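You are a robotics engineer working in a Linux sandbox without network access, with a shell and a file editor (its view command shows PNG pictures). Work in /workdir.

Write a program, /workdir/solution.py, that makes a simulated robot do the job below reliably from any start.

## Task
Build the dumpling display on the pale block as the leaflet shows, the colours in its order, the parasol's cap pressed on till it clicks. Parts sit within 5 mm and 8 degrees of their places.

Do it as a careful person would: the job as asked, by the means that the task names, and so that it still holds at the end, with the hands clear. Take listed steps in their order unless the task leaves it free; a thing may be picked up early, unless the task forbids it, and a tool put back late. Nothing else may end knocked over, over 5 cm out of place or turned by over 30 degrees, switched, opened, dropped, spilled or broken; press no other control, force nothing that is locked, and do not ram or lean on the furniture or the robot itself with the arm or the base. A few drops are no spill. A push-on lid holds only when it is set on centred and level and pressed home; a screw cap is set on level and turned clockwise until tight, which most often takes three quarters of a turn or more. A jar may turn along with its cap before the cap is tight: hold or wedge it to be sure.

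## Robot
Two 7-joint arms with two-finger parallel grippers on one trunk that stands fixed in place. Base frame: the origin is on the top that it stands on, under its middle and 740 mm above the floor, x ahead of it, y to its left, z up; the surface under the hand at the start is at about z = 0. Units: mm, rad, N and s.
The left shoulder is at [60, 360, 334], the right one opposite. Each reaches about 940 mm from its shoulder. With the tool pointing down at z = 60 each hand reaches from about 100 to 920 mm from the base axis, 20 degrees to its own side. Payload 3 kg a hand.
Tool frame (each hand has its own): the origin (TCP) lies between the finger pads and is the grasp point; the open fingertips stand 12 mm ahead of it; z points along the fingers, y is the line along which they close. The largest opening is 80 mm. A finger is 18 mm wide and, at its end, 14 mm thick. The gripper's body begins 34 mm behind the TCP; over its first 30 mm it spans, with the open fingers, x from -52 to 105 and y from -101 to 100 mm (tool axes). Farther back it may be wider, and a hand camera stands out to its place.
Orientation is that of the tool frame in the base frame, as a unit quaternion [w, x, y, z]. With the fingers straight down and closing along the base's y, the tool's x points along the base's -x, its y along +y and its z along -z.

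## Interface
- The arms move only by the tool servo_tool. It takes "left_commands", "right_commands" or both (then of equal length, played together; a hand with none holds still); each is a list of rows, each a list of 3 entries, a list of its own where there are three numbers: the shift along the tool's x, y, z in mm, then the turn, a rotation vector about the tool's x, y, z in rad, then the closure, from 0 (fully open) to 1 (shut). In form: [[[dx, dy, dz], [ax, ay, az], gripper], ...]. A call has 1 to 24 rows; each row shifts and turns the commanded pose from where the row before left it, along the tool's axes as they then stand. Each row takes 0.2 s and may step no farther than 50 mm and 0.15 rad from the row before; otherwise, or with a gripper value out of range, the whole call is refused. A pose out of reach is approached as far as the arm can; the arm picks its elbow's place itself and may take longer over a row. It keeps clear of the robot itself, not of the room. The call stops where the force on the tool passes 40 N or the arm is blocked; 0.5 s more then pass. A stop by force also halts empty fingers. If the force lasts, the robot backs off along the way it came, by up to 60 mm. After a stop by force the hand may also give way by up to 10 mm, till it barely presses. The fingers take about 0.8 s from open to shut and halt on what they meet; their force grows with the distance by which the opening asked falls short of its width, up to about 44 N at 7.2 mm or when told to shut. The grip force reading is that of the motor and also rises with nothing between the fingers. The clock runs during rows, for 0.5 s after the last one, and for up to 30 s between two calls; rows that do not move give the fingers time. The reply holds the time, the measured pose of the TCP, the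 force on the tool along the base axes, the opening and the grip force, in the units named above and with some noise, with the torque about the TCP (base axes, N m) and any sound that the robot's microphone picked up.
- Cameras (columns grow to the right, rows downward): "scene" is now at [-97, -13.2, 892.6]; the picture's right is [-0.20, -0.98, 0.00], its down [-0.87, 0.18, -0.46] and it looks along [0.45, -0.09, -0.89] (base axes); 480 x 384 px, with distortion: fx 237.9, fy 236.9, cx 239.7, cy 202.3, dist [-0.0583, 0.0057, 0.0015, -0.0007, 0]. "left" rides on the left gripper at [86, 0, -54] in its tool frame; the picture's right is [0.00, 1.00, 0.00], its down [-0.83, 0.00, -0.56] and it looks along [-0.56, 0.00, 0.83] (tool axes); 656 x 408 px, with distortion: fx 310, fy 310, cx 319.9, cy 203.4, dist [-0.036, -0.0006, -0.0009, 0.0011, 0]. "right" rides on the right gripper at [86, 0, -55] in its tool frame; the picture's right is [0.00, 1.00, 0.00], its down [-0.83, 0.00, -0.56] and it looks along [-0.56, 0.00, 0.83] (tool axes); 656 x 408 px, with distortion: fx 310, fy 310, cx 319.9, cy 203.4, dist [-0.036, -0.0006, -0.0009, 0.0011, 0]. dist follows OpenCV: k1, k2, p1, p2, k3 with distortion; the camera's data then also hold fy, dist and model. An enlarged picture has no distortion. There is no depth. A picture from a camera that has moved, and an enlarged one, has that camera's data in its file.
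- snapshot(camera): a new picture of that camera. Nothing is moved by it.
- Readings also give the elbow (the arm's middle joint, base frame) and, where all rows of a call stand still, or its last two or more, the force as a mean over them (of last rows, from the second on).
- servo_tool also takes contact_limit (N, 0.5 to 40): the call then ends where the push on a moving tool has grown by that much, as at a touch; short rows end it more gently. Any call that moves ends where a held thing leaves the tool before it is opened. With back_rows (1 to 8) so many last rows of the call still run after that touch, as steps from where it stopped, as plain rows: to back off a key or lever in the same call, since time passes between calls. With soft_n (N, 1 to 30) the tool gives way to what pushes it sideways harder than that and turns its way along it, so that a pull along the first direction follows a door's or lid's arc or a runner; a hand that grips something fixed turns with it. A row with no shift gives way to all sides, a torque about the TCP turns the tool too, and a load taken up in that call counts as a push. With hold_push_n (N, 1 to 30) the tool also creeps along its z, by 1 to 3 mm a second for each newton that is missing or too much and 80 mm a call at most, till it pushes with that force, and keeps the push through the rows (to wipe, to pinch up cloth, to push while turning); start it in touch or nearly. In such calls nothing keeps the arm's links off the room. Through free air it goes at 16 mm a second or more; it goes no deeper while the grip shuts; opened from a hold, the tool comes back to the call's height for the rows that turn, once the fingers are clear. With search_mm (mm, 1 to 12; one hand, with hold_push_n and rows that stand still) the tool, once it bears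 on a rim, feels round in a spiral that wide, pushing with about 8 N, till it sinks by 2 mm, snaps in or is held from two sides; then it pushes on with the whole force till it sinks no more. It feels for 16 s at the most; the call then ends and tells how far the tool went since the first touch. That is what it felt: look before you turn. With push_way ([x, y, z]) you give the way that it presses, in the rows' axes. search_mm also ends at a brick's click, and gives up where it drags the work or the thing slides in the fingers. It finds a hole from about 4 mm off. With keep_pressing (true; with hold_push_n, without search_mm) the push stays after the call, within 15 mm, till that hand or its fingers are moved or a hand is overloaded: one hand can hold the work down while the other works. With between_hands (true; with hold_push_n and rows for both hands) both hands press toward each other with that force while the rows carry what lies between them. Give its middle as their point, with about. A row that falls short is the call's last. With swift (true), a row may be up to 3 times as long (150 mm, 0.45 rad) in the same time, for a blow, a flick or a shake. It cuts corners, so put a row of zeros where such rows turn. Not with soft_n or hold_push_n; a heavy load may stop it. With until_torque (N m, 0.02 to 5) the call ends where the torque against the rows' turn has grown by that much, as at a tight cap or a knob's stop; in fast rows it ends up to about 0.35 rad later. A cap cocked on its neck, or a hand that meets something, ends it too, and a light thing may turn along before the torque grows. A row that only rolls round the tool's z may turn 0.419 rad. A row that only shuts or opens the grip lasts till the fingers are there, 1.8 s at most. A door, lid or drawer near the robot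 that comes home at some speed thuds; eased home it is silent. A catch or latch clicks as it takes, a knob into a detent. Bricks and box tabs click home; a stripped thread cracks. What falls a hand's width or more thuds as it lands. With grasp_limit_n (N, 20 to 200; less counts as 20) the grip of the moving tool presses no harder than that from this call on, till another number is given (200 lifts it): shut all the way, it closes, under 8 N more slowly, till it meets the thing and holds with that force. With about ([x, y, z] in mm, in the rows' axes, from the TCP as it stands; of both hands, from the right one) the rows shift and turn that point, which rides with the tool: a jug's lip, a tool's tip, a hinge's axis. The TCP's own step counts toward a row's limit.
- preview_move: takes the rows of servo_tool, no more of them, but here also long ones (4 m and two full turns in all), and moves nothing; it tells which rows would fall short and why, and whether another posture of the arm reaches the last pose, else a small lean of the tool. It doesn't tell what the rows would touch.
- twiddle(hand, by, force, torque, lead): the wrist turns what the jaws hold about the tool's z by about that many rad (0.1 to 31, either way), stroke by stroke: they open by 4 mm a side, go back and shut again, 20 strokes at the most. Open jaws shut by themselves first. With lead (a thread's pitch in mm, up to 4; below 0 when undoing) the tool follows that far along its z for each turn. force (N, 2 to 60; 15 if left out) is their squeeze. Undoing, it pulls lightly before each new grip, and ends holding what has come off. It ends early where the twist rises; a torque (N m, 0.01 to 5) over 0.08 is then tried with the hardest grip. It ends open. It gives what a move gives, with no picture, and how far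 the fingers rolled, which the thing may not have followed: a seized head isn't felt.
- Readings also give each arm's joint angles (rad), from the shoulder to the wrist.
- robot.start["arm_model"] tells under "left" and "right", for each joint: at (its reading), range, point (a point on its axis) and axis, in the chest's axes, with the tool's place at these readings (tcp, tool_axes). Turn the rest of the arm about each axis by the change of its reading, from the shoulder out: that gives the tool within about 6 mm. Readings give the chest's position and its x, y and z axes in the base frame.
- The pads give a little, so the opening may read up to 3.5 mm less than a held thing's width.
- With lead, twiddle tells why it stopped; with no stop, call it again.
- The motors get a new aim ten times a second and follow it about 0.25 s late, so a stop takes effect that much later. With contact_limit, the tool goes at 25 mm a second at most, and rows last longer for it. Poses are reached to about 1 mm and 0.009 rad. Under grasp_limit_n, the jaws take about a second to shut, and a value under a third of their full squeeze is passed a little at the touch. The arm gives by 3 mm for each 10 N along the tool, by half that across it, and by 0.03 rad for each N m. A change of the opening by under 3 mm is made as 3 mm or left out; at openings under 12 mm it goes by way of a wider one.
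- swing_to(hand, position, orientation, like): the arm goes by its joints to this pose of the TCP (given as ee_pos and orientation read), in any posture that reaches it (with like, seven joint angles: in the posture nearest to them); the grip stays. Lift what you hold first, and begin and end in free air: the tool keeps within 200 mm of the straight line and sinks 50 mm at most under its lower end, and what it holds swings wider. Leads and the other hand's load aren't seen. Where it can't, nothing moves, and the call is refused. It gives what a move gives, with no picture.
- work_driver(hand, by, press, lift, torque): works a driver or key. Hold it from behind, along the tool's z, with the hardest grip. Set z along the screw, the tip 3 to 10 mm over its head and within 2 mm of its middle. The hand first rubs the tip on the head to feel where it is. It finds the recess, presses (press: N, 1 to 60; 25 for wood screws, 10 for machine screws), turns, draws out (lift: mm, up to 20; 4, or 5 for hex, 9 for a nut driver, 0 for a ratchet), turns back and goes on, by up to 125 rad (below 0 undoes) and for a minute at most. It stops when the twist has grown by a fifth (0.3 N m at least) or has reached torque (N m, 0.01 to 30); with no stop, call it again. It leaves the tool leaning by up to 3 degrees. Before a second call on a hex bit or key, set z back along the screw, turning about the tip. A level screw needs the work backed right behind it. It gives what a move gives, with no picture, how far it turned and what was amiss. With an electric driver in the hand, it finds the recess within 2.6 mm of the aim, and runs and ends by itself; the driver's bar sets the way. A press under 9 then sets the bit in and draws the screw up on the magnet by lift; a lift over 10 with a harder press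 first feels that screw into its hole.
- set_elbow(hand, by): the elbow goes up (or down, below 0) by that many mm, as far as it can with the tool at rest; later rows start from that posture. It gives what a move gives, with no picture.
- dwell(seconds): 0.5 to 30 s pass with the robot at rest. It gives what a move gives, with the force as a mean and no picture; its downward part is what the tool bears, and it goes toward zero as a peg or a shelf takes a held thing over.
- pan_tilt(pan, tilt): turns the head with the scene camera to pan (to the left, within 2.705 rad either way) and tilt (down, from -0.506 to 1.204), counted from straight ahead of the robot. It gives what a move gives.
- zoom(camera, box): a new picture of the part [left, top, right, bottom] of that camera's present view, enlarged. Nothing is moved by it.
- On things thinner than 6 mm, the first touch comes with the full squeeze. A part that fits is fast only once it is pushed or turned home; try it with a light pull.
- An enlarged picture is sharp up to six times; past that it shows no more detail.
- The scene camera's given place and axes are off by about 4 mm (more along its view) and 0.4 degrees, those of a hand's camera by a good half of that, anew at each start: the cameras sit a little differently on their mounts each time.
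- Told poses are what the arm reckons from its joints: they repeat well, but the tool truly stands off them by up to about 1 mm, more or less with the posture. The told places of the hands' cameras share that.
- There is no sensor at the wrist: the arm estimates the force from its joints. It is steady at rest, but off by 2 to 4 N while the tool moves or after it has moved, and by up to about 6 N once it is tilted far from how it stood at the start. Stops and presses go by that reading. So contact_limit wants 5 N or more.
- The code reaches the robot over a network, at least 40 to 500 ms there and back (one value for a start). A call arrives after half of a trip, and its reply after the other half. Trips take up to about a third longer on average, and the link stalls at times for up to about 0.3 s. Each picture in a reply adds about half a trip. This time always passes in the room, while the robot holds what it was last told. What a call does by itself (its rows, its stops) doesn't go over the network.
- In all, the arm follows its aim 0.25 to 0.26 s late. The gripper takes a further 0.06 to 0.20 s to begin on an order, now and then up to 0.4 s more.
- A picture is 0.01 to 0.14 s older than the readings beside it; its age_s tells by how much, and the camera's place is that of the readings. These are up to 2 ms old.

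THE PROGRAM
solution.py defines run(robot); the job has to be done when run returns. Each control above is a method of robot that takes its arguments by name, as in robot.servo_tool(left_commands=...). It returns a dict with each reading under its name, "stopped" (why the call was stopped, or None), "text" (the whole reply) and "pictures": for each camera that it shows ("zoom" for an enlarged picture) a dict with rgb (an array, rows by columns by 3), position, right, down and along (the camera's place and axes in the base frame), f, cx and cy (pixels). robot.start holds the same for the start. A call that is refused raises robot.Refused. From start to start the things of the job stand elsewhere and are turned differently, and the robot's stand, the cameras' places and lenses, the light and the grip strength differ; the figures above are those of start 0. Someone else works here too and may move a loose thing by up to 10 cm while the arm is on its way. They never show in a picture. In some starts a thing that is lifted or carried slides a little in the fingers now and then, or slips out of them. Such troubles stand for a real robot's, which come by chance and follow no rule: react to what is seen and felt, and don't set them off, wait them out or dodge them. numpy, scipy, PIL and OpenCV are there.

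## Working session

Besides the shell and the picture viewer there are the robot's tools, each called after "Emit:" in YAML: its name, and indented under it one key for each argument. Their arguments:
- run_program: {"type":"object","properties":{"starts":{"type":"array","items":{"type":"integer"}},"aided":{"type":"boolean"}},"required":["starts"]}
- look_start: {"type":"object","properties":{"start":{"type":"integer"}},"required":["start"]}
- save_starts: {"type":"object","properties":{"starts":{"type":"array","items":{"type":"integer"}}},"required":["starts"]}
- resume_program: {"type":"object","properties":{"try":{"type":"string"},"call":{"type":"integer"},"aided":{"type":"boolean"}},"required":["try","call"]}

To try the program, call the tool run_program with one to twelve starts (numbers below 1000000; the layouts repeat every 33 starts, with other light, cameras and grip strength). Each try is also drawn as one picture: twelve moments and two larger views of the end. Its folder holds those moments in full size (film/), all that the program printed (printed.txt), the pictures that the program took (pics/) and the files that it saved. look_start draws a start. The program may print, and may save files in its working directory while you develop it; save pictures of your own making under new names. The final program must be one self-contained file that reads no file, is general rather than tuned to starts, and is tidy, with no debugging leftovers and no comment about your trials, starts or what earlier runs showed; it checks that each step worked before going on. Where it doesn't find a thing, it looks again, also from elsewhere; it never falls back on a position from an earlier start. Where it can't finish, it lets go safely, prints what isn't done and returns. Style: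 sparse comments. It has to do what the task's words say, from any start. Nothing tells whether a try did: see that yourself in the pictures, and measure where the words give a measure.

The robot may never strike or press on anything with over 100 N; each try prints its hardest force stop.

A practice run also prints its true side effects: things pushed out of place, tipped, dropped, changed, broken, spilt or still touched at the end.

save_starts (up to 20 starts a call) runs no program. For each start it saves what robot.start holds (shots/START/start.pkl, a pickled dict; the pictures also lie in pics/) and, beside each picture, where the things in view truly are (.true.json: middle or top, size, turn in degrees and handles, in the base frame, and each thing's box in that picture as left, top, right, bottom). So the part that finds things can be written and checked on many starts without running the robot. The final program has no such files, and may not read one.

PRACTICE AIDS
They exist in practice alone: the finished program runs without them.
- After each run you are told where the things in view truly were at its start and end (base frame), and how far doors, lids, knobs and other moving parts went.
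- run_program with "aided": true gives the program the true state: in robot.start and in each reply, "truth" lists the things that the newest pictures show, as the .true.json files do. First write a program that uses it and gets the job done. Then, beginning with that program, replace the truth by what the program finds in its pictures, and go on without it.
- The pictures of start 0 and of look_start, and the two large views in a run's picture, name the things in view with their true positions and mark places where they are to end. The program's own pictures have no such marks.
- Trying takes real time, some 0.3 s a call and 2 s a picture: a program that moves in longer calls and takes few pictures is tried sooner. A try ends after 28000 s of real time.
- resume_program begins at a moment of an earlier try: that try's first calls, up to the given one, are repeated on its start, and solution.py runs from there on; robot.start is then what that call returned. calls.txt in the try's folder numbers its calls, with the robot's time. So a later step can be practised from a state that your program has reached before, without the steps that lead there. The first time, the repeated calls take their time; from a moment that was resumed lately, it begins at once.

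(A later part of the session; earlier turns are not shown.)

```bash
cd /workdir; wc -l dev/src/*.py; cat dev/src/a_geom.py dev/src/b_parts.py
```

```text
  117 dev/src/a_geom.py
  136 dev/src/b_parts.py
  153 dev/src/c_arm.py
  101 dev/src/d_plan.py
  216 dev/src/e_vision.py
  119 dev/src/f_find.py
  485 dev/src/g_job.py
 1327 total
"""Builds the dumpling display: sticks, dumplings, sign, pole, canopy and cap.

Lengths are in mm. Poses are 4 x 4 matrices in the base frame unless named otherwise.
"""
import contextlib
import itertools

import cv2
import numpy as np
from numpy.linalg import inv, norm
from scipy.sparse.csgraph import dijkstra
from scipy.spatial import ConvexHull
from scipy.spatial.distance import cdist
from scipy.spatial.transform import Rotation

X, Y, Z = np.eye(3)
HERE = np.eye(4)


class Trouble(Exception):
    """A step did not work."""


# ---------------------------------------------------------------- geometry

def unit(v):
    return v / np.maximum(norm(v, axis=-1, keepdims=True), 1e-9)


def pose(position=(0, 0, 0), rotvec=(0, 0, 0)):
    position, rotvec = np.broadcast_arrays(np.array(position, float), np.array(rotvec, float))
    T = np.zeros(position.shape[:-1] + (4, 4))
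    T[..., :3, :3] = Rotation.from_rotvec(rotvec.copy()).as_matrix()
    T[..., :3, 3] = position
    T[..., 3, 3] = 1
    return T


def shift(x=0, y=0, z=0):
    return pose((x, y, z))


def spin(axis, degrees):
    return pose(rotvec=axis * np.radians(degrees))


def spot(T):
    return T[..., :3, 3]


def rotvec_of(T):
    return Rotation.from_matrix(T[..., :3, :3]).as_rotvec()


def angle(a, b):
    return np.degrees(np.arccos(np.clip((unit(a) * unit(b)).sum(-1), -1, 1)))


def apply(T, points):
    origin = T[..., None, :3, 3] if T.ndim > 2 else spot(T)
    return np.asarray(points, float) @ np.swapaxes(T[..., :3, :3], -1, -2) + origin


def near(A, B, distance, degrees):
    return norm(spot(A) - spot(B)) < distance and norm(rotvec_of(inv(A) @ B)) < np.radians(degrees)


def blend(A, B, share):
    step = inv(A) @ B
    return A @ pose(np.multiply.outer(share, spot(step)), np.multiply.outer(share, rotvec_of(step)))


def tool_pose(position, yaw=0, lean=0):
    """Fingers down, camera toward the robot; a lean above 0 lowers the camera."""
    return pose(position) @ spin(Z, yaw) @ spin(Y, 180 - lean)


def box(T, width, depth, low, high):
    return T @ shift(z=(low + high) / 2), np.array([width, depth, high - low]) / 2


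def drum(T, radius, low, high):
    return T @ shift(z=(low + high) / 2), np.array([radius, (high - low) / 2])


def balls(low, high, radius):
    """Balls (x, y, z, radius) that fill a box."""
    axes = [np.linspace(a + radius, b - radius, int(np.ceil((b - a - 2 * radius) / (1.5 * radius))) + 1)
            for a, b in zip(low, high)]
    return np.array([[*centre, radius] for centre in itertools.product(*axes)])


def carry(T, spheres):
    centres = apply(T, spheres[:, :3])
    return np.concatenate([centres, np.broadcast_to(spheres[:, 3:], centres.shape[:-1] + (1,))], -1)


ROOMY = 30.0


def clearance(spheres, solids):
    """The least gap, up to ROOMY, between each set of spheres and the boxes and drums."""
    flat = spheres.reshape(-1, 4)
    centres, radii = flat[:, :3].T.copy(), flat[:, 3].copy()
    least = np.full(len(flat), ROOMY)
    for T, half in solids:
        top = T[2, 3] + (np.abs(T[2, :3]) @ half[[0, -2, -1]])
        near = np.flatnonzero(centres[2] - radii < top + ROOMY)
        d = np.abs(T[:3, :3].T @ (centres[:, near] - T[:3, 3:]))
        if len(half) == 2:
            d = np.stack([np.hypot(d[0], d[1]), d[2]])
        d -= half[:, None]
        gap = np.sqrt((np.maximum(d, 0) ** 2).sum(0)) + np.minimum(d.max(0), 0) - radii[near]
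        least[near] = np.minimum(least[near], gap)
    return least.reshape(spheres.shape[:-1]).min(-1)


# ---------------------------------------------------------------- the kit

def ring(radius, z, count=32):
    turn = np.linspace(0, 2 * np.pi, count, endpoint=False)
    return np.stack([radius * np.cos(turn), radius * np.sin(turn), np.full(count, z)], 1)


def rectangle(width, depth, z, x=0):
    return np.array([[-1, -1, 0], [1, -1, 0], [1, 1, 0], [-1, 1, 0]]) * [width / 2, depth / 2, 0] + [x, 0, z]


class Figure:
    """What there is to see of a thing: convex hulls, and flat marks with the way that they face."""

    def __init__(self, hulls, marks):
        self.hulls, self.marks = hulls, marks
        self.planes = [np.unique(ConvexHull(hull).equations.round(5), axis=0) for hull in hulls]

    def hides(self, points, eye):
        hidden = np.zeros(len(points), bool)
        for planes in self.planes:
            out = points @ planes[:, :3].T + planes[:, 3] + .4
            rise = (eye - points) @ planes[:, :3].T + 1e-9
            hidden |= np.where(rise < 0, -out / rise, 0).max(1) < np.where(rise > 0, -out / rise, 1).min(1)
        return hidden


def group(*members):
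    """Shapes at poses, seen as one figure."""
    return Figure([apply(T, hull) for shape, T in members for hull in shape.hulls],
                  [(apply(T, mark), T[:3, :3] @ facing) for shape, T in members for mark, facing in shape.marks])


class Shape(Figure):
    """Convex pieces along z, each a list of (half width, z) and a thickness, or None if round."""

    def __init__(self, *pieces, marks=(), silhouette=True, solids=None):
        self.pieces = pieces
        self.length = max(profile[-1][1] for profile, _ in pieces)
        self.corners = [np.vstack([ring(r, z) if depth is None else rectangle(2 * r, depth, z) for r, z in profile])
                        for profile, depth in pieces]
        super().__init__(self.corners if silhouette else [], marks)
        self.solids = solids or [drum(HERE, r, low, high) if depth is None else box(HERE, 2 * r, depth, low, high)
                                 for r, depth, low, high in self.layers()]
        points = np.vstack([ring(r, low, int(r / 3) + 3) if depth is None else rectangle(2 * r, depth, low)
                            for r, depth, low, _ in self.layers(20)])
        self.spheres = np.c_[points, np.ones(len(points))]

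    def layers(self, height=np.inf):
        for profile, depth in self.pieces:
            r, z = np.transpose(profile)
            cuts = np.linspace(z[0], z[-1], int(max(abs(r[-1] - r[0]) / 11, (z[-1] - z[0]) / height)) + 2)
            for low, high in zip(cuts, cuts[1:]):
                yield np.interp(np.linspace(low, high, 9), z, r).max(), depth, low, high


DECK = 32
STICK_SLOTS = [shift(x, 0, 10) for x in (-88, -33, 22, 77)]
SIGN_SLOT = shift(-144.4, 0, 18)
POLE_HOLE = shift(151, 18, 10)
RACK_STICKS = [shift(x, -30, 10) @ spin(X, 1.4) for x in (-67.5, -22.5, 22.5, 67.5)]
RACK_SIGN = shift(-47.4, 33, 18)
RACK_POLE = shift(44.4, 33, 10)
SHOULDER, COLLAR, HUB_FOOT, CAP_SEAT, TRAY_FLOOR = 57.5, 152, 16, 174.5, 4
ROWS = [("green", "brown", "green", "brown"), ("white", "yellow", "white", "yellow"), ("pink", "green", "pink", "green")]

STICK = Shape(([(5.5, 0), (5.5, 58)], 4), ([(2, 58), (2, 143), (.8, 150)], None))
DUMPLING = Shape(([(15.9 * np.cos(t), 13.5 + 15.9 * np.sin(t)) for t in np.linspace(-1.014, 1.014, 11)], None),
                 marks=[(ring(4.4, 27), Z), (ring(4.4, 0), -Z)])
SIGN = Shape(([(20, 0), (20, 78), (.2, 90)], 6))
POLE = Shape(([(3.9, 0), (3.9, 148)], None), ([(7.5, 148), (7.5, COLLAR)], None),
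             ([(2.95, COLLAR), (2.95, 182.5), (1.6, 184)], None))
CANOPY = Shape(([(52, 0), (52.8, 1), (8, 20)], None), ([(8.3, 19), (8.3, 37), (7.3, 38)], None),
               marks=[(ring(3.5, 38), Z)])
CAP = Shape(([(8, 0), (8, 15), (4, 20)], None), marks=[(ring(4, 20), Z), (ring(4.4, 0), -Z)])
BLOCK = Shape(([(180, 0), (180, DECK)], 96), silhouette=False, marks=[(mark, Z) for mark in [
    rectangle(360, 96, DECK), rectangle(40.6, 6.6, DECK - 1.6, SIGN_SLOT[0, 3]), ring(4.3, DECK - 11.6) + spot(POLE_HOLE),
    *[rectangle(11.6, 4.6, DECK - 1.6, slot[0, 3]) for slot in STICK_SLOTS]]])
RACK = Shape(([(90, 0), (90, DECK)], 110), silhouette=False, marks=[(mark, Z) for mark in [
    rectangle(180, 110, DECK), *[rectangle(14.8, 7.8, DECK) + spot(slot) * [1, 1, 0] for slot in RACK_STICKS]]])
TRAY = Shape(([(99, 0), (99, 12)], 262), marks=[(rectangle(198, 262, 10), Z)], silhouette=False, solids=[
    box(HERE, 198, 262, 0, TRAY_FLOOR), *[box(shift(x), 9, 262, 0, 12) for x in (-94.5, 94.5)],
    *[box(shift(0, y), 198, 9, 0, 12) for y in (-126.5, 126.5)]])
PAGE = np.array([[-96.5, -210, 0], [-96.5, 210, 0], [45, 210, 265], [45, -210, 265]])
LEAFLET = Shape(([(97, 0), (97, 1)], 420), marks=[(PAGE, unit(Z - 2 * X))], silhouette=False, solids=[
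    box(shift(-96.5) @ spin(Y, 28.1), 6, 424, 0, 303), box(shift(96) @ spin(Y, -11), 6, 424, 0, 272)])
FIXTURES = {"block": BLOCK, "leaflet": LEAFLET, "tray": TRAY, "rack": RACK}


class Grasp:
    """A tool pose in a part's frame, the width between the pads, and how much it is to be avoided."""

    def __init__(self, tool, width, bias):
        self.tool, self.width, self.bias = tool, width, bias
        self.opening = width + (20 if width < 20 else 12)


class Kind:
    """A sort of part: its tint against the table's, its grasps, the turns that leave it as it is, its ways to rest."""

    def __init__(self, name, shape, tint, grasps, turn, rests, peek=0):
        self.name, self.shape, self.tint, self.grasps, self.rests, self.peek = name, shape, tint, grasps, rests, peek
        self.turns = np.array([spin(Z, yaw) for yaw in range(0, 360, turn)])


def lying(shape, height, step):
    return [shift(z=height) @ spin(Z, yaw) @ spin(X, 90) @ shift(z=-shape.length / 2) for yaw in range(0, 360, step)]


def cap_grasp(lean):
    """The pads' lowest corner stays just clear of the table where the cap lies."""
    out = 12 * abs(np.sin(np.radians(lean))) + 9 * np.cos(np.radians(lean)) - 6
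    return Grasp(tool_pose((-np.sign(lean) * out, 0, 14), 0, lean), 16, abs(lean) / 90)


LEANS = [0, *[side * lean for lean in (15, 30, 45, 60, 75, 90) for side in (1, -1)]]
STICKS = Kind("stick", STICK, (-.02, -.08, .05), [
    Grasp(tool_pose((0, 0, 134), yaw, lean), 4, abs(lean) / 12 + .3 * (yaw != 90))
    for yaw in range(0, 180, 15) for lean in LEANS], 180, lying(STICK, 2, 6))
SIGNS = Kind("sign", SIGN, (-.38, .75, -.9), [
    Grasp(tool_pose((x, 0, 74), yaw, lean), 6, abs(lean) / 25 + abs(x) / 20)
    for yaw in (0, 180) for lean in LEANS for x in (-8, 0, 8)] + [
    Grasp(tool_pose((0, 0, 70), yaw, lean), 40, abs(lean) / 25) for yaw in (90, 270) for lean in LEANS],
    360, lying(SIGN, 3, 10))
POLES = Kind("pole", POLE, (-.05, .15, -1.3), [Grasp(tool_pose((0, 0, 168), 0, lean), 6, abs(lean) / 12) for lean in LEANS],
             15, lying(POLE, 6, 6))
CANOPIES = Kind("canopy", CANOPY, (.95, .16, -.8), [
    Grasp(tool_pose((0, 0, 33.5), 0, lean), 16.6, abs(lean) / 12) for lean in LEANS[:7]], 15, [HERE], peek=62)
CAPS = Kind("cap", CAP, (.1, -.48, -.38), [cap_grasp(lean) for lean in LEANS], 15, [HERE, *lying(CAP, 8, 30)])
DUMPLINGS = {colour: Kind(colour + " dumpling", DUMPLING, tint, [
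    Grasp(tool_pose((0, 0, 13.5), 0, lean) @ shift(z=-back), 31, abs(lean) / 12 + back / 8)
    for lean in LEANS for back in (4, 7.5)], 15, [HERE, *lying(DUMPLING, 15.9, 30)[:6]])
    for colour, tint in [("green", (-.44, -.35, .28)), ("brown", (.24, .13, -.45)), ("white", (-.23, .3, .57)),
                         ("yellow", (-.08, -.65, .38)), ("pink", (.15, .43, .15))]}
```

```bash
cd /workdir; cat dev/src/c_arm.py dev/src/d_plan.py
```

```text
# ---------------------------------------------------------------- arms

HAND = np.vstack([
    balls((-21, -101, -52), (21, 101, -34), 9), balls((-24, -103, -100), (24, 103, -50), 24),
    balls((-52, -18, -88), (-32, 18, -50), 10), balls((-28, -103, -152), (28, 103, -96), 28),
    [[88, 0, -56, 21], [64, 0, -70, 11], [48, 0, -77, 11], [32, 0, -85, 11]],
    [[0, 0, -122, 46], [0, 0, -160, 46]]])
FINGER = np.array([[-2.5, 7, 5, 7], [2.5, 7, 5, 7], [-2.5, 8, -4, 7.5], [2.5, 8, -4, 7.5],
                   [0, 13, -15, 9.5], [0, 17, -27, 10.5]])


def hand_spheres(opening):
    finger = FINGER + [0, opening / 2, 0, 0]
    return np.vstack([HAND, finger, finger * [1, -1, 1, 1]])


class Arm:
    """One arm: its model, its readings and its moves."""

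    def __init__(self, robot, side):
        self.robot, self.side = robot, side
        model = robot.start["arm_model"][side]
        chest = pose(robot.start["chest position"])
        chest[:3, :3] = np.transpose(robot.start["chest axes"])
        self.home = np.array(model["at"])
        self.low, self.high = np.transpose(model["range"])
        self.points = apply(chest, model["point"])
        self.axes = unit(np.array(model["axis"]) @ chest[:3, :3].T)
        self.skews = np.cross(np.eye(3), self.axes[:, None])
        self.tool = chest @ pose(model["tcp"], Rotation.from_matrix(np.transpose(model["tool_axes"])).as_rotvec())
        self.shoulder = self.points[1]
        self.bodies = self.link_spheres()
        self.mount = np.zeros(6)
        self.closure = 0.0
        self.held = self.grasp = self.in_hand = self.parked = self.table_tint = None
        self.sounds = []
        self.read(robot.start)

    def link_spheres(self):
        p, a = self.points, self.axes
        forearm = a[4] * ((p[4] - p[3]) @ a[4])
        across = [-1, 0, 1]
        spheres = {
            0: [[*(p[1] - Z * down), 60] for down in (60, 110, 160)] + [[*(p[1] + a[1] * 68 * s), 60] for s in across],
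            2: [[*(p[1] + (p[2] - p[1]) * s), 62] for s in (.3, .5, .7, .85)]
            + [[*(p[3] + a[3] * 55 * s), 60] for s in across],
            4: [[*(p[4] - forearm * s), 60] for s in (.85, .7, .55, .4)]
            + [[*(p[4] - forearm * s + a[5] * 70 * t), 56] for s in (0, .2) for t in across],
            5: [[*(p[6] + unit(p[6] - spot(self.tool)) * up), 48] for up in (75, 105, 140)]}
        return {link: np.array(rows) for link, rows in spheres.items()}

    def links(self, q):
        turn = (q - self.home)[..., None, None]
        R = np.eye(3) + np.sin(turn) * self.skews + (1 - np.cos(turn)) * (self.skews @ self.skews)
        T = np.zeros(q.shape + (4, 4))
        T[..., :3, :3] = R
        T[..., :3, 3] = self.points - (R @ self.points[..., None])[..., 0]
        T[..., 3, 3] = 1
        for j in range(1, 7):
            T[..., j, :, :] = T[..., j - 1, :, :] @ T[..., j, :, :]
        return T

    def tcp(self, q):
        return self.links(q)[..., 6, :, :] @ self.tool

    def spheres(self, q, links=(0, 2, 4, 5)):
        T = self.links(q)
        return np.concatenate([carry(T[..., j, :, :], self.bodies[j]) for j in links], -2)

    def solve(self, goals, q, steps):
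        """Least joint motion from the postures q to the goals; also tells which got there."""
        for _ in range(steps):
            T = self.links(q)
            tool = T[:, 6] @ self.tool
            axes = (T[..., :3, :3] @ self.axes[..., None])[..., 0]
            points = (T[..., :3, :3] @ self.points[..., None])[..., 0] + spot(T)
            J = np.concatenate([np.cross(axes, spot(tool)[:, None] - points) / 300, axes], -1)
            error = np.hstack([(spot(goals) - spot(tool)) / 300, rotvec_of(goals @ inv(tool))])
            step = (J @ np.linalg.solve(J.transpose(0, 2, 1) @ J + 1e-3 * np.eye(6), error[..., None]))[..., 0]
            q = np.clip(q + step / np.maximum(1, 2 * np.abs(step).max(1, keepdims=True)), self.low, self.high)
        return q, norm(error, axis=1) < 3e-3

    def slack(self, q):
        return np.minimum(q - self.low, self.high - q).min(-1)

    def seeds(self, goals):
        """Postures to solve from: elbow up or swung to a side, wrist turned various ways."""
        wrist = spot(goals) - 200 * goals[:, :3, 2] - self.shoulder
        bearing = np.arctan2(wrist[:, 1], wrist[:, 0]) * np.sign(self.axes[0, 2])
        styles = [[0, 0, 0, 2.2, 0, 1, roll] for roll in (-2.4, -.8, .8)]
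        styles += [[s * .6, .3, -s * .6, 2.2, s * t, 1.2, roll] for s in (-1, 1) for t in (-1, 1) for roll in (-2, .4)]
        return np.array(styles) + bearing[:, None, None] * np.eye(7)[0]

    def read(self, reply):
        w, x, y, z = reply[self.side + "_orientation"]
        self.pose = pose(reply[self.side + "_ee_pos"], Rotation.from_quat([x, y, z, w]).as_rotvec())
        self.q = np.array(reply[self.side + "_joint angles"])
        self.width = reply[self.side + "_gripper_width"]
        if "heard" in reply:
            self.sounds.append(reply["heard"])
        return reply

    def servo(self, rows, **options):
        rows = [[list(map(float, step)), list(map(float, turn)), self.closure] for step, turn in rows]
        return self.read(self.robot.servo_tool(**{self.side + "_commands": rows}, **options))

    def slide(self, *goals, step=45, **options):
        """Goes straight through the goals; tells whether it was stopped on the way."""
        path = [self.pose]
        for goal in goals:
            way = inv(path[-1]) @ goal
            count = int(max(norm(spot(way)) / step, norm(rotvec_of(way)) / .13)) + 1
            path += list(blend(path[-1], goal, np.arange(1, count + 1) / count))
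        steps = inv(path[:-1]) @ np.array(path[1:])
        rows = list(zip(spot(steps), rotvec_of(steps)))
        return any(self.servo(rows[i:i + 24], **options)["stopped"] for i in range(0, len(rows), 24))

    def settle(self, goal, point, within):
        """Brings a point of the tool frame over where the goal has it, always from one side, as the joints stick."""
        aim = goal
        for _ in range(4):
            aside = unit(np.cross(Z, spot(goal) - self.shoulder)) * 3 + Z * 6
            self.slide(pose(aside) @ aim, aim, step=20)
            miss = (apply(goal, point) - apply(self.pose, point)) * [1, 1, 0]
            if norm(miss) < within:
                break
            aim = pose(miss) @ self.pose

    def open(self, width):
        closure = float(np.clip(1 - width / 80, 0, 1))
        if closure != self.closure:
            self.closure = closure
            self.servo([(np.zeros(3), np.zeros(3))])

    def hand(self, opening=None):
        """Spheres, in the tool frame, for the hand and what it holds."""
        load = carry(self.in_hand, self.held.shape.spheres) if self.held else np.zeros((0, 4))
        return np.vstack([hand_spheres(self.width if opening is None else opening), load])

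    def outline(self, q):
        return np.vstack([self.spheres(q), carry(self.tcp(q), hand_spheres(60))])

    def swing(self, goal, q):
        x, y, z, w = Rotation.from_matrix(goal[:3, :3]).as_quat().tolist()
        try:
            reply = self.robot.swing_to(hand=self.side, position=spot(goal).tolist(),
                                        orientation=[w, x, y, z], like=q.tolist())
        except self.robot.Refused as refusal:
            raise Trouble(f"the {self.side} arm may not go there ({refusal})") from None
        if self.read(reply)["stopped"]:
            raise Trouble(f"the {self.side} arm was stopped on its way")


# ---------------------------------------------------------------- planning

def crowding(gap):
    return 12 * (1 - np.clip(gap, 0, ROOMY) / ROOMY) ** 6 + np.where(gap > 0, 0, np.inf)


def robot_clearance(arm, q, hand, solids, other):
    """Gaps at the postures q: of the arm to the room, and of arm and hand to the robot."""
    links = arm.spheres(q, (2, 4, 5))
    outer = np.concatenate([arm.spheres(q, (4, 5)), carry(arm.tcp(q), hand)], 1)
    own = arm.spheres(q, (0,))
    to_own = norm(outer[:, :, None, :3] - own[:, None, :, :3], axis=-1) - outer[:, :, None, 3] - own[:, None, :, 3]
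    moving = np.concatenate([links, outer], 1)
    to_other = cdist(moving[..., :3].reshape(-1, 3), other[:, :3]) - other[:, 3]
    to_other = to_other.min(1).reshape(moving.shape[:2]) - moving[..., 3]
    return np.min([clearance(links, solids), to_own.min((1, 2)) - 8, to_other.min(1) - 15], 0)


def tightness(routes, opening, solids, beside_fingers):
    """How crowded the hand is along each route of tool poses."""
    body, fingers = np.split(hand_spheres(opening), [len(HAND)])
    return (crowding(clearance(carry(routes, body), solids).min(1))
            + crowding(2.5 * clearance(carry(routes, fingers), beside_fingers).min(1)) / 2)


def rate(arm, routes, rough, solids, other):
    """Cost of each straight route of the tool, and the posture for its outer end.

    A route lists tool poses from the work outward. Only those with a low rough cost are solved for.
    """
    cost = np.full(len(routes), np.inf)
    postures = np.zeros((len(routes), 7))
    order = [i for i in np.argsort(rough) if np.isfinite(rough[i])]
    for batch in (order[i:i + 60] for i in range(0, len(order), 60)):
        if rough[batch[0]] > cost.min() + 2:
            break
        seeds = arm.seeds(routes[batch, 0])
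        owner = np.repeat(batch, seeds.shape[1])
        q = seeds.reshape(-1, 7)
        worst = np.zeros(len(q))
        for k in range(routes.shape[1]):
            before = q
            q, reached = arm.solve(routes[owner, k], q, 6 if k else 16)
            keep = reached & (arm.slack(q) > .09) & (q[:, 3] > .8) & ((k == 0) | (norm(q - before, axis=1) < .7))
            q, owner, worst = q[keep], owner[keep], worst[keep]
            if not len(q):
                break
            strain = 4 * np.maximum(0, 1 - arm.slack(q) / .3) ** 2 + 3 * np.maximum(0, 1.3 - q[:, 3])
            worst = np.maximum(worst, crowding(robot_clearance(arm, q, HAND, solids, other)) + strain)
        total = rough[owner] + worst + .3 * np.abs(q - arm.q).max(1) + .5 * np.abs(q[:, 2]) + .2 * np.abs(q[:, 4])
        for i in np.argsort(-total):
            cost[owner[i]], postures[owner[i]] = total[i], q[i]
    return cost, postures


def swing_is_clear(arm, a, b, hand, solids, other):
    q = np.linspace(a, b, int(np.abs(b - a).sum() * 25) + 3)
    tool = arm.tcp(q)
    path = spot(tool)
    gap = np.minimum(clearance(carry(tool, hand), solids), robot_clearance(arm, q, hand, solids, other))
    run = np.r_[0, np.cumsum(norm(np.diff(path, axis=0), axis=1))]
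    need = np.minimum(20, np.minimum(gap[0] + .08 * run, gap[-1] + .08 * (run[-1] - run)) - 1)
    bulge = norm(path - np.linspace(path[0], path[-1], len(q)), axis=1).max()
    return (gap >= need).all() and bulge < 170 and path[:, 2].min() > min(path[0, 2], path[-1, 2]) - 40


def find_way(arm, goal, hand, solids, other):
    """Postures to swing through, so as to reach the posture goal without touching anything."""
    ends = np.array([arm.q, goal])
    stops = []
    for up, inward in itertools.product((50, 110, 190, 280), (0, 1)):
        poses = shift(z=up) @ arm.tcp(ends)
        poses[:, :2, 3] += inward * unit([400, 0] - poses[:, :2, 3]) * up / 2
        q, reached = arm.solve(poses, ends, 12)
        stops += list(q[reached])
    for share, height, reach in itertools.product((.25, .5, .75), (320, 450, 580), (330, 450)):
        q = (ends[0] + share * (ends[1] - ends[0]))[None]
        middle = arm.tcp(q)
        middle[0, :3, 3] = arm.shoulder * [1, 1, 0] + unit((spot(middle[0]) - arm.shoulder) * [1, 1, 0]) * reach + Z * height
        q, reached = arm.solve(middle, q, 12)
        stops += list(q[reached])
    nodes = np.array([*ends, *[q for q in stops if arm.slack(q) > .06]])
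    places = spot(arm.tcp(nodes))
    length = cdist(nodes, nodes, "chebyshev") + cdist(places, places) / 1000 + .4
    clear = set()
    while True:
        _, previous = dijkstra(np.where(np.isfinite(length), length, 0), indices=0, return_predecessors=True)
        if previous[1] < 0:
            raise Trouble(f"no free way for the {arm.side} arm")
        way = [1]
        while way[0]:
            way.insert(0, previous[way[0]])
        for leg in zip(way, way[1:]):
            if leg not in clear and not swing_is_clear(arm, *nodes[list(leg)], hand, solids, other):
                length[leg] = np.inf
                break
            clear.add(leg)
        else:
            return nodes[way[1:]]
```

```bash
cd /workdir; cat dev/src/g_job.py
```

```text
# ---------------------------------------------------------------- the job

HOVER = 55
LET_GO = 108
SURE = .42
LOOKOUTS = [(400, 340, 600, -24), (470, 200, 540, -34), (330, 400, 480, -10)]
ROBOT = [box(shift(-30), 200, 130, 0, 1000), drum(shift(60, 360), 80, 0, 140), drum(shift(60, -360), 80, 0, 140)]


class Thing:
    """Its seat is its pose on its base, or on the table if it has none; without a seat it is held or lost."""

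    def __init__(self, name, shape):
        self.name, self.shape = name, shape
        self.base = self.seat = None

    @property
    def pose(self):
        return self.base.pose @ self.seat if self.base else self.seat

    @pose.setter
    def pose(self, T):
        self.seat = inv(self.base.pose) @ T if self.base else T

    def hulls(self):
        return [apply(self.pose, corners) for corners in ([PAGE] if self.shape is LEAFLET else self.shape.corners)]


class Part(Thing):
    """A thing that belongs in the display, at its home: a base and a seat on it."""

    def __init__(self, kind, home, slot=None):
        super().__init__(kind.name, kind.shape)
        self.kind, self.home, self.slot = kind, home, slot
        self.base, self.seat = slot or (None, None)
        self.done = False
        self.failed = []


class Job:
    def __init__(self, robot):
        self.robot = robot
        self.arms = [Arm(robot, side) for side in ("left", "right")]
        self.lenses = {arm: View(robot.start["pictures"][arm.side]) for arm in self.arms}
        self.room = [box(HERE, 4000, 4000, -100, 270), *ROBOT]
        self.walls = None
        self.fixtures = [Thing(name, shape) for name, shape in FIXTURES.items()]
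        self.block, self.leaflet, self.tray, self.rack = self.fixtures
        sticks = [Part(STICKS, (self.block, seat), (self.rack, slot)) for seat, slot in zip(STICK_SLOTS, RACK_STICKS)]
        dumplings = [Part(DUMPLINGS[colour], (stick, shift(z=SHOULDER + DUMPLING.length * row)))
                     for row, colours in enumerate(ROWS) for stick, colour in zip(sticks, colours)]
        sign = Part(SIGNS, (self.block, SIGN_SLOT), (self.rack, RACK_SIGN))
        self.pole = Part(POLES, (self.block, POLE_HOLE), (self.rack, RACK_POLE))
        self.canopy = Part(CANOPIES, (self.pole, shift(z=COLLAR - HUB_FOOT)))
        self.cap = Part(CAPS, (self.pole, shift(z=CAP_SEAT)))
        self.parts = [*sticks, *dumplings, sign, self.pole, self.canopy, self.cap]

    # ---- what stands where

    def things(self):
        return [thing for thing in self.fixtures + self.parts
                if thing.seat is not None and (thing.base is None or thing.base.seat is not None)]

    def riders(self, base):
        return [part for part in self.parts if part.base is base]

    def solids(self, but=()):
        return self.room + [(thing.pose @ T, half) for thing in self.things() if thing not in but
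                            for T, half in thing.shape.solids]

    def other(self, arm):
        return self.arms[1 - self.arms.index(arm)]

    def ground(self, step):
        """Places where a loose part may rest: on the table, or on the tray, the block or the rack."""
        places = table_grid(step).reshape(-1, 3)
        places = places[(places[:, 0] < self.walls[0]) & (places[:, 1] > -self.walls[1])]
        for thing, height in (self.tray, TRAY_FLOOR), (self.block, DECK), (self.rack, DECK):
            places[(np.abs(apply(inv(thing.pose), places)) < thing.shape.corners[0].max(0))[:, :2].all(1), 2] = height
        return places

    # ---- looking

    def look(self, arm, points=None):
        """A picture from a hand camera, enlarged so as to just hold the points."""
        if points is None:
            return View(self.robot.snapshot(camera=arm.side)["pictures"][arm.side], arm)
        lens = self.lenses[arm]
        lens.told = arm.pose @ CAMERA
        lens.place(arm.mount)
        pixels = np.clip(lens.project(points), 0, lens.size)
        half = lens.size * np.clip(((np.ptp(pixels, axis=0) + 36) / lens.size).max(), 1 / 6, 1) / 2
        middle = np.clip((pixels.min(0) + pixels.max(0)) / 2, half, lens.size - half)
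        frame = np.r_[middle - half, middle + half].round().astype(int).tolist()
        return View(self.robot.zoom(camera=arm.side, box=frame)["pictures"]["zoom"], arm)

    def screens(self, view, things):
        """Hulls of the parts that may stand between the camera and these things."""
        def distance(thing):
            return norm(np.vstack(thing.hulls()) - view.eye, axis=1).min()

        arm, reach = view.arm, min(map(distance, things))
        held = [apply(view.tool @ arm.in_hand, hull) for hull in arm.held.shape.corners] if arm.held else []
        return held + [hull for part in self.things() if part in self.parts and part not in things
                       and (things[0] in self.fixtures or distance(part) < reach) and part is not things[0].base
                       for hull in part.hulls()]

    def fit(self, view, thing, about=None, slack=1):
        """Where a view shows a thing that should be near its pose, and how surely."""
        T, figure, things, floor = thing.pose, thing.shape, [thing], -np.inf
        if thing in self.fixtures:
            frame, spread = pose(about), (3, 3, .2, 0, 0, .012)
        elif thing.base in self.fixtures:
            things += self.riders(thing)
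            figure = group(*[(member.shape, inv(T) @ member.pose) for member in things])
            frame, spread, floor = T @ shift(z=11), (1.2, 1.2, .3, .02, .02, .02), DECK
        elif thing.base:
            frame, spread = T, (2, 2, 1.5, .02, .02, 0)
        else:
            yaw = 0 if T[2, 2] > .9 else min(.15, 4 / figure.length)
            frame, spread = pose(apply(T, Z * figure.length / 2)), (4, 4, .3, 0, 0, yaw)
        spread = np.multiply(spread, (slack, slack, 1, 1, 1, 1))
        return locate(view, figure, T, spread, frame, self.screens(view, things), floor)

    def refit(self, view, thing, about=None):
        T, support = self.fit(view, thing, about)
        if support < SURE:
            raise Trouble(f"the {thing.name} is not where it was")
        thing.pose = T

    def refit_held(self, view):
        """Measures how the part lies in the fingers; it may have slid."""
        arm = view.arm
        snug, slid = (locate(view, arm.held.shape, view.tool @ arm.in_hand, spread, view.tool)
                      for spread in ((1.2, .7, 1, .006, .012, .015), (4, .8, 5, .008, .12, .04)))
        T, support = slid if slid[1] > snug[1] + .05 else snug
        if support > .3:
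            arm.in_hand = inv(view.tool) @ T

    def overview(self, lookout):
        for arm in self.arms:
            arm.open(0)
            self.park(arm, lookout)
        views = [View(self.robot.snapshot(camera="scene")["pictures"]["scene"]), *map(self.look, self.arms)]
        for view in views[1:]:
            if view.arm.table_tint is None:
                view.arm.table_tint = table_tint(view)
        return views

    def find_fixtures(self, views):
        for k, thing in enumerate(self.fixtures):
            riders = [(part.shape, part.seat) for part in self.riders(thing) if thing is self.rack]
            others = [(other.shape, other.pose) for other in self.fixtures[:k] if other.seat is not None]
            T = find_fixture(views, thing.name, group((thing.shape, HERE), *riders), others)
            if T is not None and not (thing is self.block and thing.seat is not None and near(T, thing.pose, 8, 2)):
                thing.pose = T
        if any(thing.seat is None for thing in self.fixtures):
            return False
        if not self.walls:
            behind, foot = self.leaflet.hulls(), self.leaflet.pose[0, 3]
            back = find_wall(views[1:], X, foot + np.arange(80, 260, 4), np.arange(-520, 520, 10), behind)
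            side = find_wall(views[1:], -Y, np.arange(480, 800, 4), np.arange(150, 600, 10), behind)
            self.walls = back, side
            self.room = [box(HERE, 4000, 4000, -100, 0), box(shift(back + 195), 400, 4000, 0, 2000),
                         box(shift(0, -side - 195), 4000, 400, 0, 2000), *ROBOT]
        return True

    def find_seated(self, part):
        """Looks for a part at its home and in its slot of the rack."""
        for part.base, part.seat in filter(None, (part.home, part.slot)):
            for arm in self.arms if part.base.seat is not None else ():
                view = self.look(arm, np.vstack(part.hulls()))
                if self.fit(view, part, slack=2)[1] > SURE + .05 and (part.slot or has_tint(view, part.kind, part.pose)):
                    return
        part.base = part.seat = None

    def find_loose(self, views, parts):
        """Scans the table for parts of one kind, and takes a close look at each likely spot."""
        kind, ground = parts[0].kind, self.ground(2.5)
        behind = [hull for thing in self.things() if thing.base or thing is self.leaflet for hull in thing.hulls()]
        spots = [(merit, poses, view.arm) for view in views for merit, poses in scan(view, kind, ground, behind)]
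        middle, parts = Z * kind.shape.length / 2, list(parts)
        for _, poses, arm in sorted(spots, key=lambda found: -found[0])[:len(parts) + 6]:
            taken = [apply(part.pose, Z * part.shape.length / 2) for part in self.things() if part in self.parts]
            if not parts or norm(np.subtract(taken, apply(poses[0], middle)), axis=1).min() < 18:
                continue
            view = self.look(arm, apply(np.array(poses), np.vstack(kind.shape.corners)).reshape(-1, 3))
            fits = []
            for parts[0].seat in poses:
                T, support = self.fit(view, parts[0], slack=.6)
                fits.append((support + .04 * (T[2, 2] > .9 and kind is not CAPS), T))
            support, T = max(fits, key=lambda fit: fit[0])
            parts[0].seat = None
            if support > SURE and has_tint(view, kind, T):
                parts.pop(0).seat = T

    def survey(self, needed):
        """Finds the fixtures and all loose parts anew, from other lookouts too while a needed part is missing."""
        for part in self.parts:
            if part.base is None:
                part.seat = None
        for lookout in LOOKOUTS:
            views = self.overview(lookout)
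            self.find_fixtures(views)
            for part in needed:
                if part.seat is None and (part.slot or part.failed):
                    self.find_seated(part)
            missing = [part for part in self.parts if part.seat is None]
            for kind in dict.fromkeys(part.kind for part in missing):
                self.find_loose(views[1:], [part for part in missing if part.kind is kind])
            if all(part.seat is not None for part in needed):
                break

    def get_bearings(self):
        for arm in self.arms:
            arm.slide(shift(z=400 - arm.pose[2, 3]) @ arm.pose)
        if not any(self.find_fixtures(self.overview(lookout)) for lookout in LOOKOUTS):
            raise Trouble("block, leaflet, tray and rack are not all in sight")
        views = []
        for arm, side in zip(self.arms, (-1, 1)):
            self.park(self.other(arm))
            arm.open(80)
            for sector in 110, 25, -60:
                goals = np.array([[tool_pose(apply(self.block.pose, (x, 0, DECK + 125)), side * (sector + turn))]
                                  for x in (-50, 0, 50) for turn in (0, -15, 15)])
                with contextlib.suppress(Trouble):
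                    self.go(arm, goals, 80)
                    views.append(self.look(arm))
        self.block.pose = calibrate(views, self.block.pose)
        self.survey([part for part in self.parts if not part.slot])

    # ---- moving

    def go(self, arm, routes, opening, mates=()):
        """Takes the hand to the outer end of the best of these routes, and tells which that is."""
        solids, other = self.solids(), self.other(arm)
        rough = tightness(routes, opening, solids, self.solids(mates))
        cost, postures = rate(arm, routes, rough, solids, other.outline(other.q))
        best = cost.argmin()
        if not np.isfinite(cost[best]):
            raise Trouble(f"no room for the {arm.side} hand")
        way = find_way(arm, postures[best], arm.hand(), solids, other.outline(other.q))
        for q in way[:-1]:
            arm.swing(arm.tcp(q), q)
        arm.swing(routes[best, -1], way[-1])
        return best

    def park(self, arm, lookout=LOOKOUTS[0]):
        x, y, z, lean = lookout
        goal = tool_pose((x, y * np.sign(arm.shoulder[1]), z), 0, lean)
        if not near(arm.pose, goal, 6, 3):
            self.go(arm, goal[None, None], arm.width)
        if arm.parked is None:
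            arm.parked = arm.outline(arm.q)

    def taking(self, part, T, tool):
        """Routes to a part at the pose T, one for each of its turns, and what the fingers may touch."""
        return pose(np.outer([0, .5, 1], Z * HOVER)) @ (T @ part.kind.turns @ tool)[:, None], [part]

    def entry(self, part, base, seat):
        """Where the part is let go, and how far above that it is clear of its base."""
        T = base.pose @ seat if base else seat
        if part.shape is DUMPLING and base:
            T = base.pose @ shift(z=max(seat[2, 3] + 3, LET_GO))
        return T, base.shape.length - (inv(base.pose) @ T)[2, 3] if base else 0

    def giving(self, part, base, seat, tool):
        """Routes to a seat, one for each turn of the part, and what the fingers may touch."""
        T, depth = self.entry(part, base, seat)
        goals = T @ part.kind.turns @ tool
        routes = pose(np.outer([0, .5, 1], Z * (depth + 26))) @ goals[:, None]
        if part.kind.peek and base:
            routes = np.concatenate([routes, routes[:, -1:] @ shift(-part.kind.peek)], 1)
        return routes, [part, self.canopy, self.pole] if base is self.pole else [part]

    def choose(self, part, T, base, seat):
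        """The cost, arm and grasp of the best way to bring a part from the pose T to a seat."""
        best = np.inf, None, None
        solids = self.solids([part])
        own = [(T @ piece, half) for piece, half in part.shape.solids]
        arms = sorted(self.arms, key=lambda arm: norm(spot(T) - arm.shoulder))
        options = [(grasp.bias + 2 * k + 4 * part.failed.count((arm, grasp)), arm, grasp)
                   for k, arm in enumerate(arms) for grasp in part.kind.grasps]
        for cost, arm, grasp in sorted(options, key=lambda option: option[0]):
            if cost > best[0] - 2:
                break
            legs = []
            for (routes, mates), room in ((self.taking(part, T, grasp.tool), solids + own),
                                          (self.giving(part, base, seat, grasp.tool), solids)):
                if cost < best[0] - 2:
                    legs.append((routes, tightness(routes, grasp.opening, room, self.solids(mates)), room))
                    cost += legs[-1][1].min()
            for routes, rough, room in legs:
                cost += np.inf if cost >= best[0] - .5 else (
                    rate(arm, routes, rough - rough.min(), room, self.other(arm).parked)[0].min())
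            if cost < best[0]:
                best = cost, arm, grasp
        return best

    # ---- handling parts

    def check_hold(self, arm):
        if arm.width < arm.grasp.width / 2:
            part, arm.held = arm.held, None
            raise Trouble(f"the {part.name} slipped out")

    def take(self, arm, part, grasp):
        arm.open(grasp.opening)
        for _ in range(3):
            planned = part.pose
            routes, mates = self.taking(part, planned, grasp.tool)
            turn = part.kind.turns[self.go(arm, routes, grasp.opening, mates)]
            around = spot(planned) + rectangle(130, 130, 22) if part.base else apply(planned, Z * 10) + ring(22, 0)
            view = self.look(arm, np.vstack([*part.hulls(), around]))
            if part.base:
                self.refit(view, part.base, spot(planned))
            self.refit(view, part)
            if part.shape is DUMPLING and not has_tint(view, part.kind, part.pose):
                raise Trouble(f"this is no {part.name}")
            if near(planned @ turn @ grasp.tool, part.pose @ turn @ grasp.tool, 7, 8):
                break
        goal = part.pose @ turn @ grasp.tool
        arm.slide(shift(z=HOVER - 12) @ goal, goal, step=7, contact_limit=9)
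        if arm.pose[2, 3] < goal[2, 3] + 3:
            arm.open(0)
        if not -3 < arm.width - grasp.width < 1.5:
            arm.open(grasp.opening)
            arm.slide(shift(z=HOVER) @ goal)
            raise Trouble(f"the fingers did not get the {part.name}")
        arm.held, arm.grasp, arm.in_hand = part, grasp, inv(arm.pose) @ part.pose @ turn
        part.base = part.seat = None
        arm.slide(*[shift(z=height) @ arm.pose for height in (6, 14, 28, HOVER)])
        self.check_hold(arm)

    def aim(self, arm, base, seat):
        """Hovers over a seat and measures; gives the tool's pose for letting go and the way up from there."""
        part = arm.held
        for _ in range(3):
            routes, mates = self.giving(part, base, seat, inv(arm.in_hand))
            self.check_hold(arm)
            best = self.go(arm, routes, arm.grasp.opening, mates)
            self.check_hold(arm)
            T, depth = self.entry(part, base, seat)
            around = np.vstack(base.hulls()) if base in self.parts else spot(T) + rectangle(120, 120, depth)
            view = self.look(arm, np.vstack([apply(arm.pose @ arm.in_hand, np.vstack(part.shape.corners)), around]))
            self.refit_held(view)
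            if base:
                self.refit(view, base, spot(T))
            T, depth = self.entry(part, base, seat)
            goal = T @ part.kind.turns[best] @ inv(arm.in_hand)
            if near(goal, routes[best, 0], 8, 5):
                break
        return goal, T[:3, 2] if base else Z, depth

    def give(self, arm, base, seat):
        part = arm.held
        for attempt in range(7):
            goal, up, depth = self.aim(arm, base, seat)
            turn = 2.4 * attempt
            goal = shift(*np.array([np.cos(turn), np.sin(turn)]) * .3 * max(0, attempt - 1)) @ goal
            arm.sounds.clear()
            arm.settle(pose(up * (depth + 6)) @ goal, spot(arm.in_hand), .8 if part.shape is DUMPLING else .3)
            self.check_hold(arm)
            seated = not (part.shape is DUMPLING and base)
            arm.slide(pose(up * -3 * seated) @ goal, step=3 if seated else 5, contact_limit=8)
            self.check_hold(arm)
            if (spot(arm.pose) - spot(goal)) @ up < max(depth / 2, 4):
                break
            arm.slide(pose(up * (depth + 26)) @ goal)
        else:
            raise Trouble(f"the {part.name} does not go in")
        clicked = part is not self.cap or not base or self.press(arm, up)
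        arm.open(arm.grasp.opening)
        arm.held, part.base, part.seat = None, base, seat
        arm.slide(pose(up * max(depth + 26, HOVER)) @ goal)
        if not clicked:
            raise Trouble("the cap did not click")

    def press(self, arm, up):
        for force in 20, 32:
            arm.slide(pose(up * -16) @ arm.pose, step=1.5, contact_limit=force)
            if arm.sounds:
                return True
        return False

    def confirm(self, arm, part):
        wanted = part.pose
        view = self.look(arm, np.vstack([*part.hulls(), spot(wanted) + ring(20, 0)]))
        T, support = self.fit(view, part)
        if support < SURE or norm(spot(T) - spot(wanted)) > 5 or angle(T[:3, 2], wanted[:3, 2]) > 6:
            raise Trouble(f"the {part.name} is not seen in its place")
        if part.base in self.fixtures:
            part.pose = T

    def move(self, part, base, seat):
        _, arm, grasp = self.choose(part, part.pose, base, seat)
        if not arm:
            raise Trouble(f"there is no way to bring the {part.name} to its place")
        origin = part.base, part.seat
        try:
            self.park(self.other(arm))
            self.take(arm, part, grasp)
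            self.give(arm, base, seat)
            self.confirm(arm, part)
        except Trouble:
            part.failed.append((arm, grasp))
            if arm.held:
                self.put_back(arm, *origin)
            part.base = part.seat = None
            raise

    def put_back(self, arm, base, seat):
        with contextlib.suppress(Trouble):
            self.give(arm, base, seat)
        if arm.held:
            self.set_down(arm)

    def free_places(self):
        """Places on the bare table, the roomiest first."""
        places = self.ground(40)
        places = places[(places[:, 0] > 180) & (np.abs(places[:, 1]) < 480)]
        room = sum(clearance(np.c_[places + Z * 20, np.full(len(places), radius)][:, None], self.solids()[1:])
                   for radius in (30, 60, 90))
        return places[np.argsort(norm(places - [350, 0, 0], axis=1) / 20 - room)]

    def set_down(self, arm):
        part, held = arm.held, arm.pose @ arm.in_hand
        held[:3, 3] = 0
        lowest = min(apply(held, np.vstack(part.shape.corners))[:, 2].min(),
                     carry(held @ inv(arm.in_hand), hand_spheres(arm.width))[:, 2].min() - 10)
        for place in self.free_places()[:12]:
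            if arm.held:
                with contextlib.suppress(Trouble):
                    self.give(arm, None, pose(place - Z * lowest) @ held)

    def restage(self, part, standing=()):
        """Lays a part where it is easily taken home from, once these other parts stand."""
        before = [(other.base, other.seat) for other in standing]
        for other in standing:
            other.base, other.seat = other.home
        stage = None
        if self.choose(part, part.pose, *part.home)[0] > (18 if standing else 99):
            stages = (pose(place) @ rest for place in self.free_places()[:18:3]
                      for rest in part.kind.rests[::max(1, len(part.kind.rests) // 6)]
                      if abs(rest[2, 2] - part.pose[2, 2]) < .5)
            stage = next((T for T in stages if self.choose(part, T, *part.home)[0] < 14), None)
        for other, (other.base, other.seat) in zip(standing, before):
            pass
        if stage is not None:
            self.move(part, None, stage)

    def install(self, part):
        for _ in range(6):
            try:
                if part.seat is None:
                    self.survey([part])
                if part.seat is None:
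                    break
                if part.base is not part.home[0]:
                    if part is self.pole and self.cap.seat is not None:
                        self.restage(self.cap, (self.pole, self.canopy))
                    self.move(part, *part.home)
                part.done = True
                return
            except Trouble as trouble:
                print(f"{part.name}: {trouble}")
        raise Trouble(f"the {part.name} could not be " + ("found" if part.seat is None else "put in its place"))

    def leave(self):
        for arm in self.arms:
            with contextlib.suppress(Trouble):
                if arm.held:
                    self.set_down(arm)
                self.park(arm)


def run(robot):
    job = Job(robot)
    try:
        job.get_bearings()
        for part in job.parts:
            job.install(part)
    except (Trouble, robot.Refused) as trouble:
        print(f"Stopped: {trouble}. Not done:", ", ".join(part.name for part in job.parts if not part.done))
    job.leave()
```

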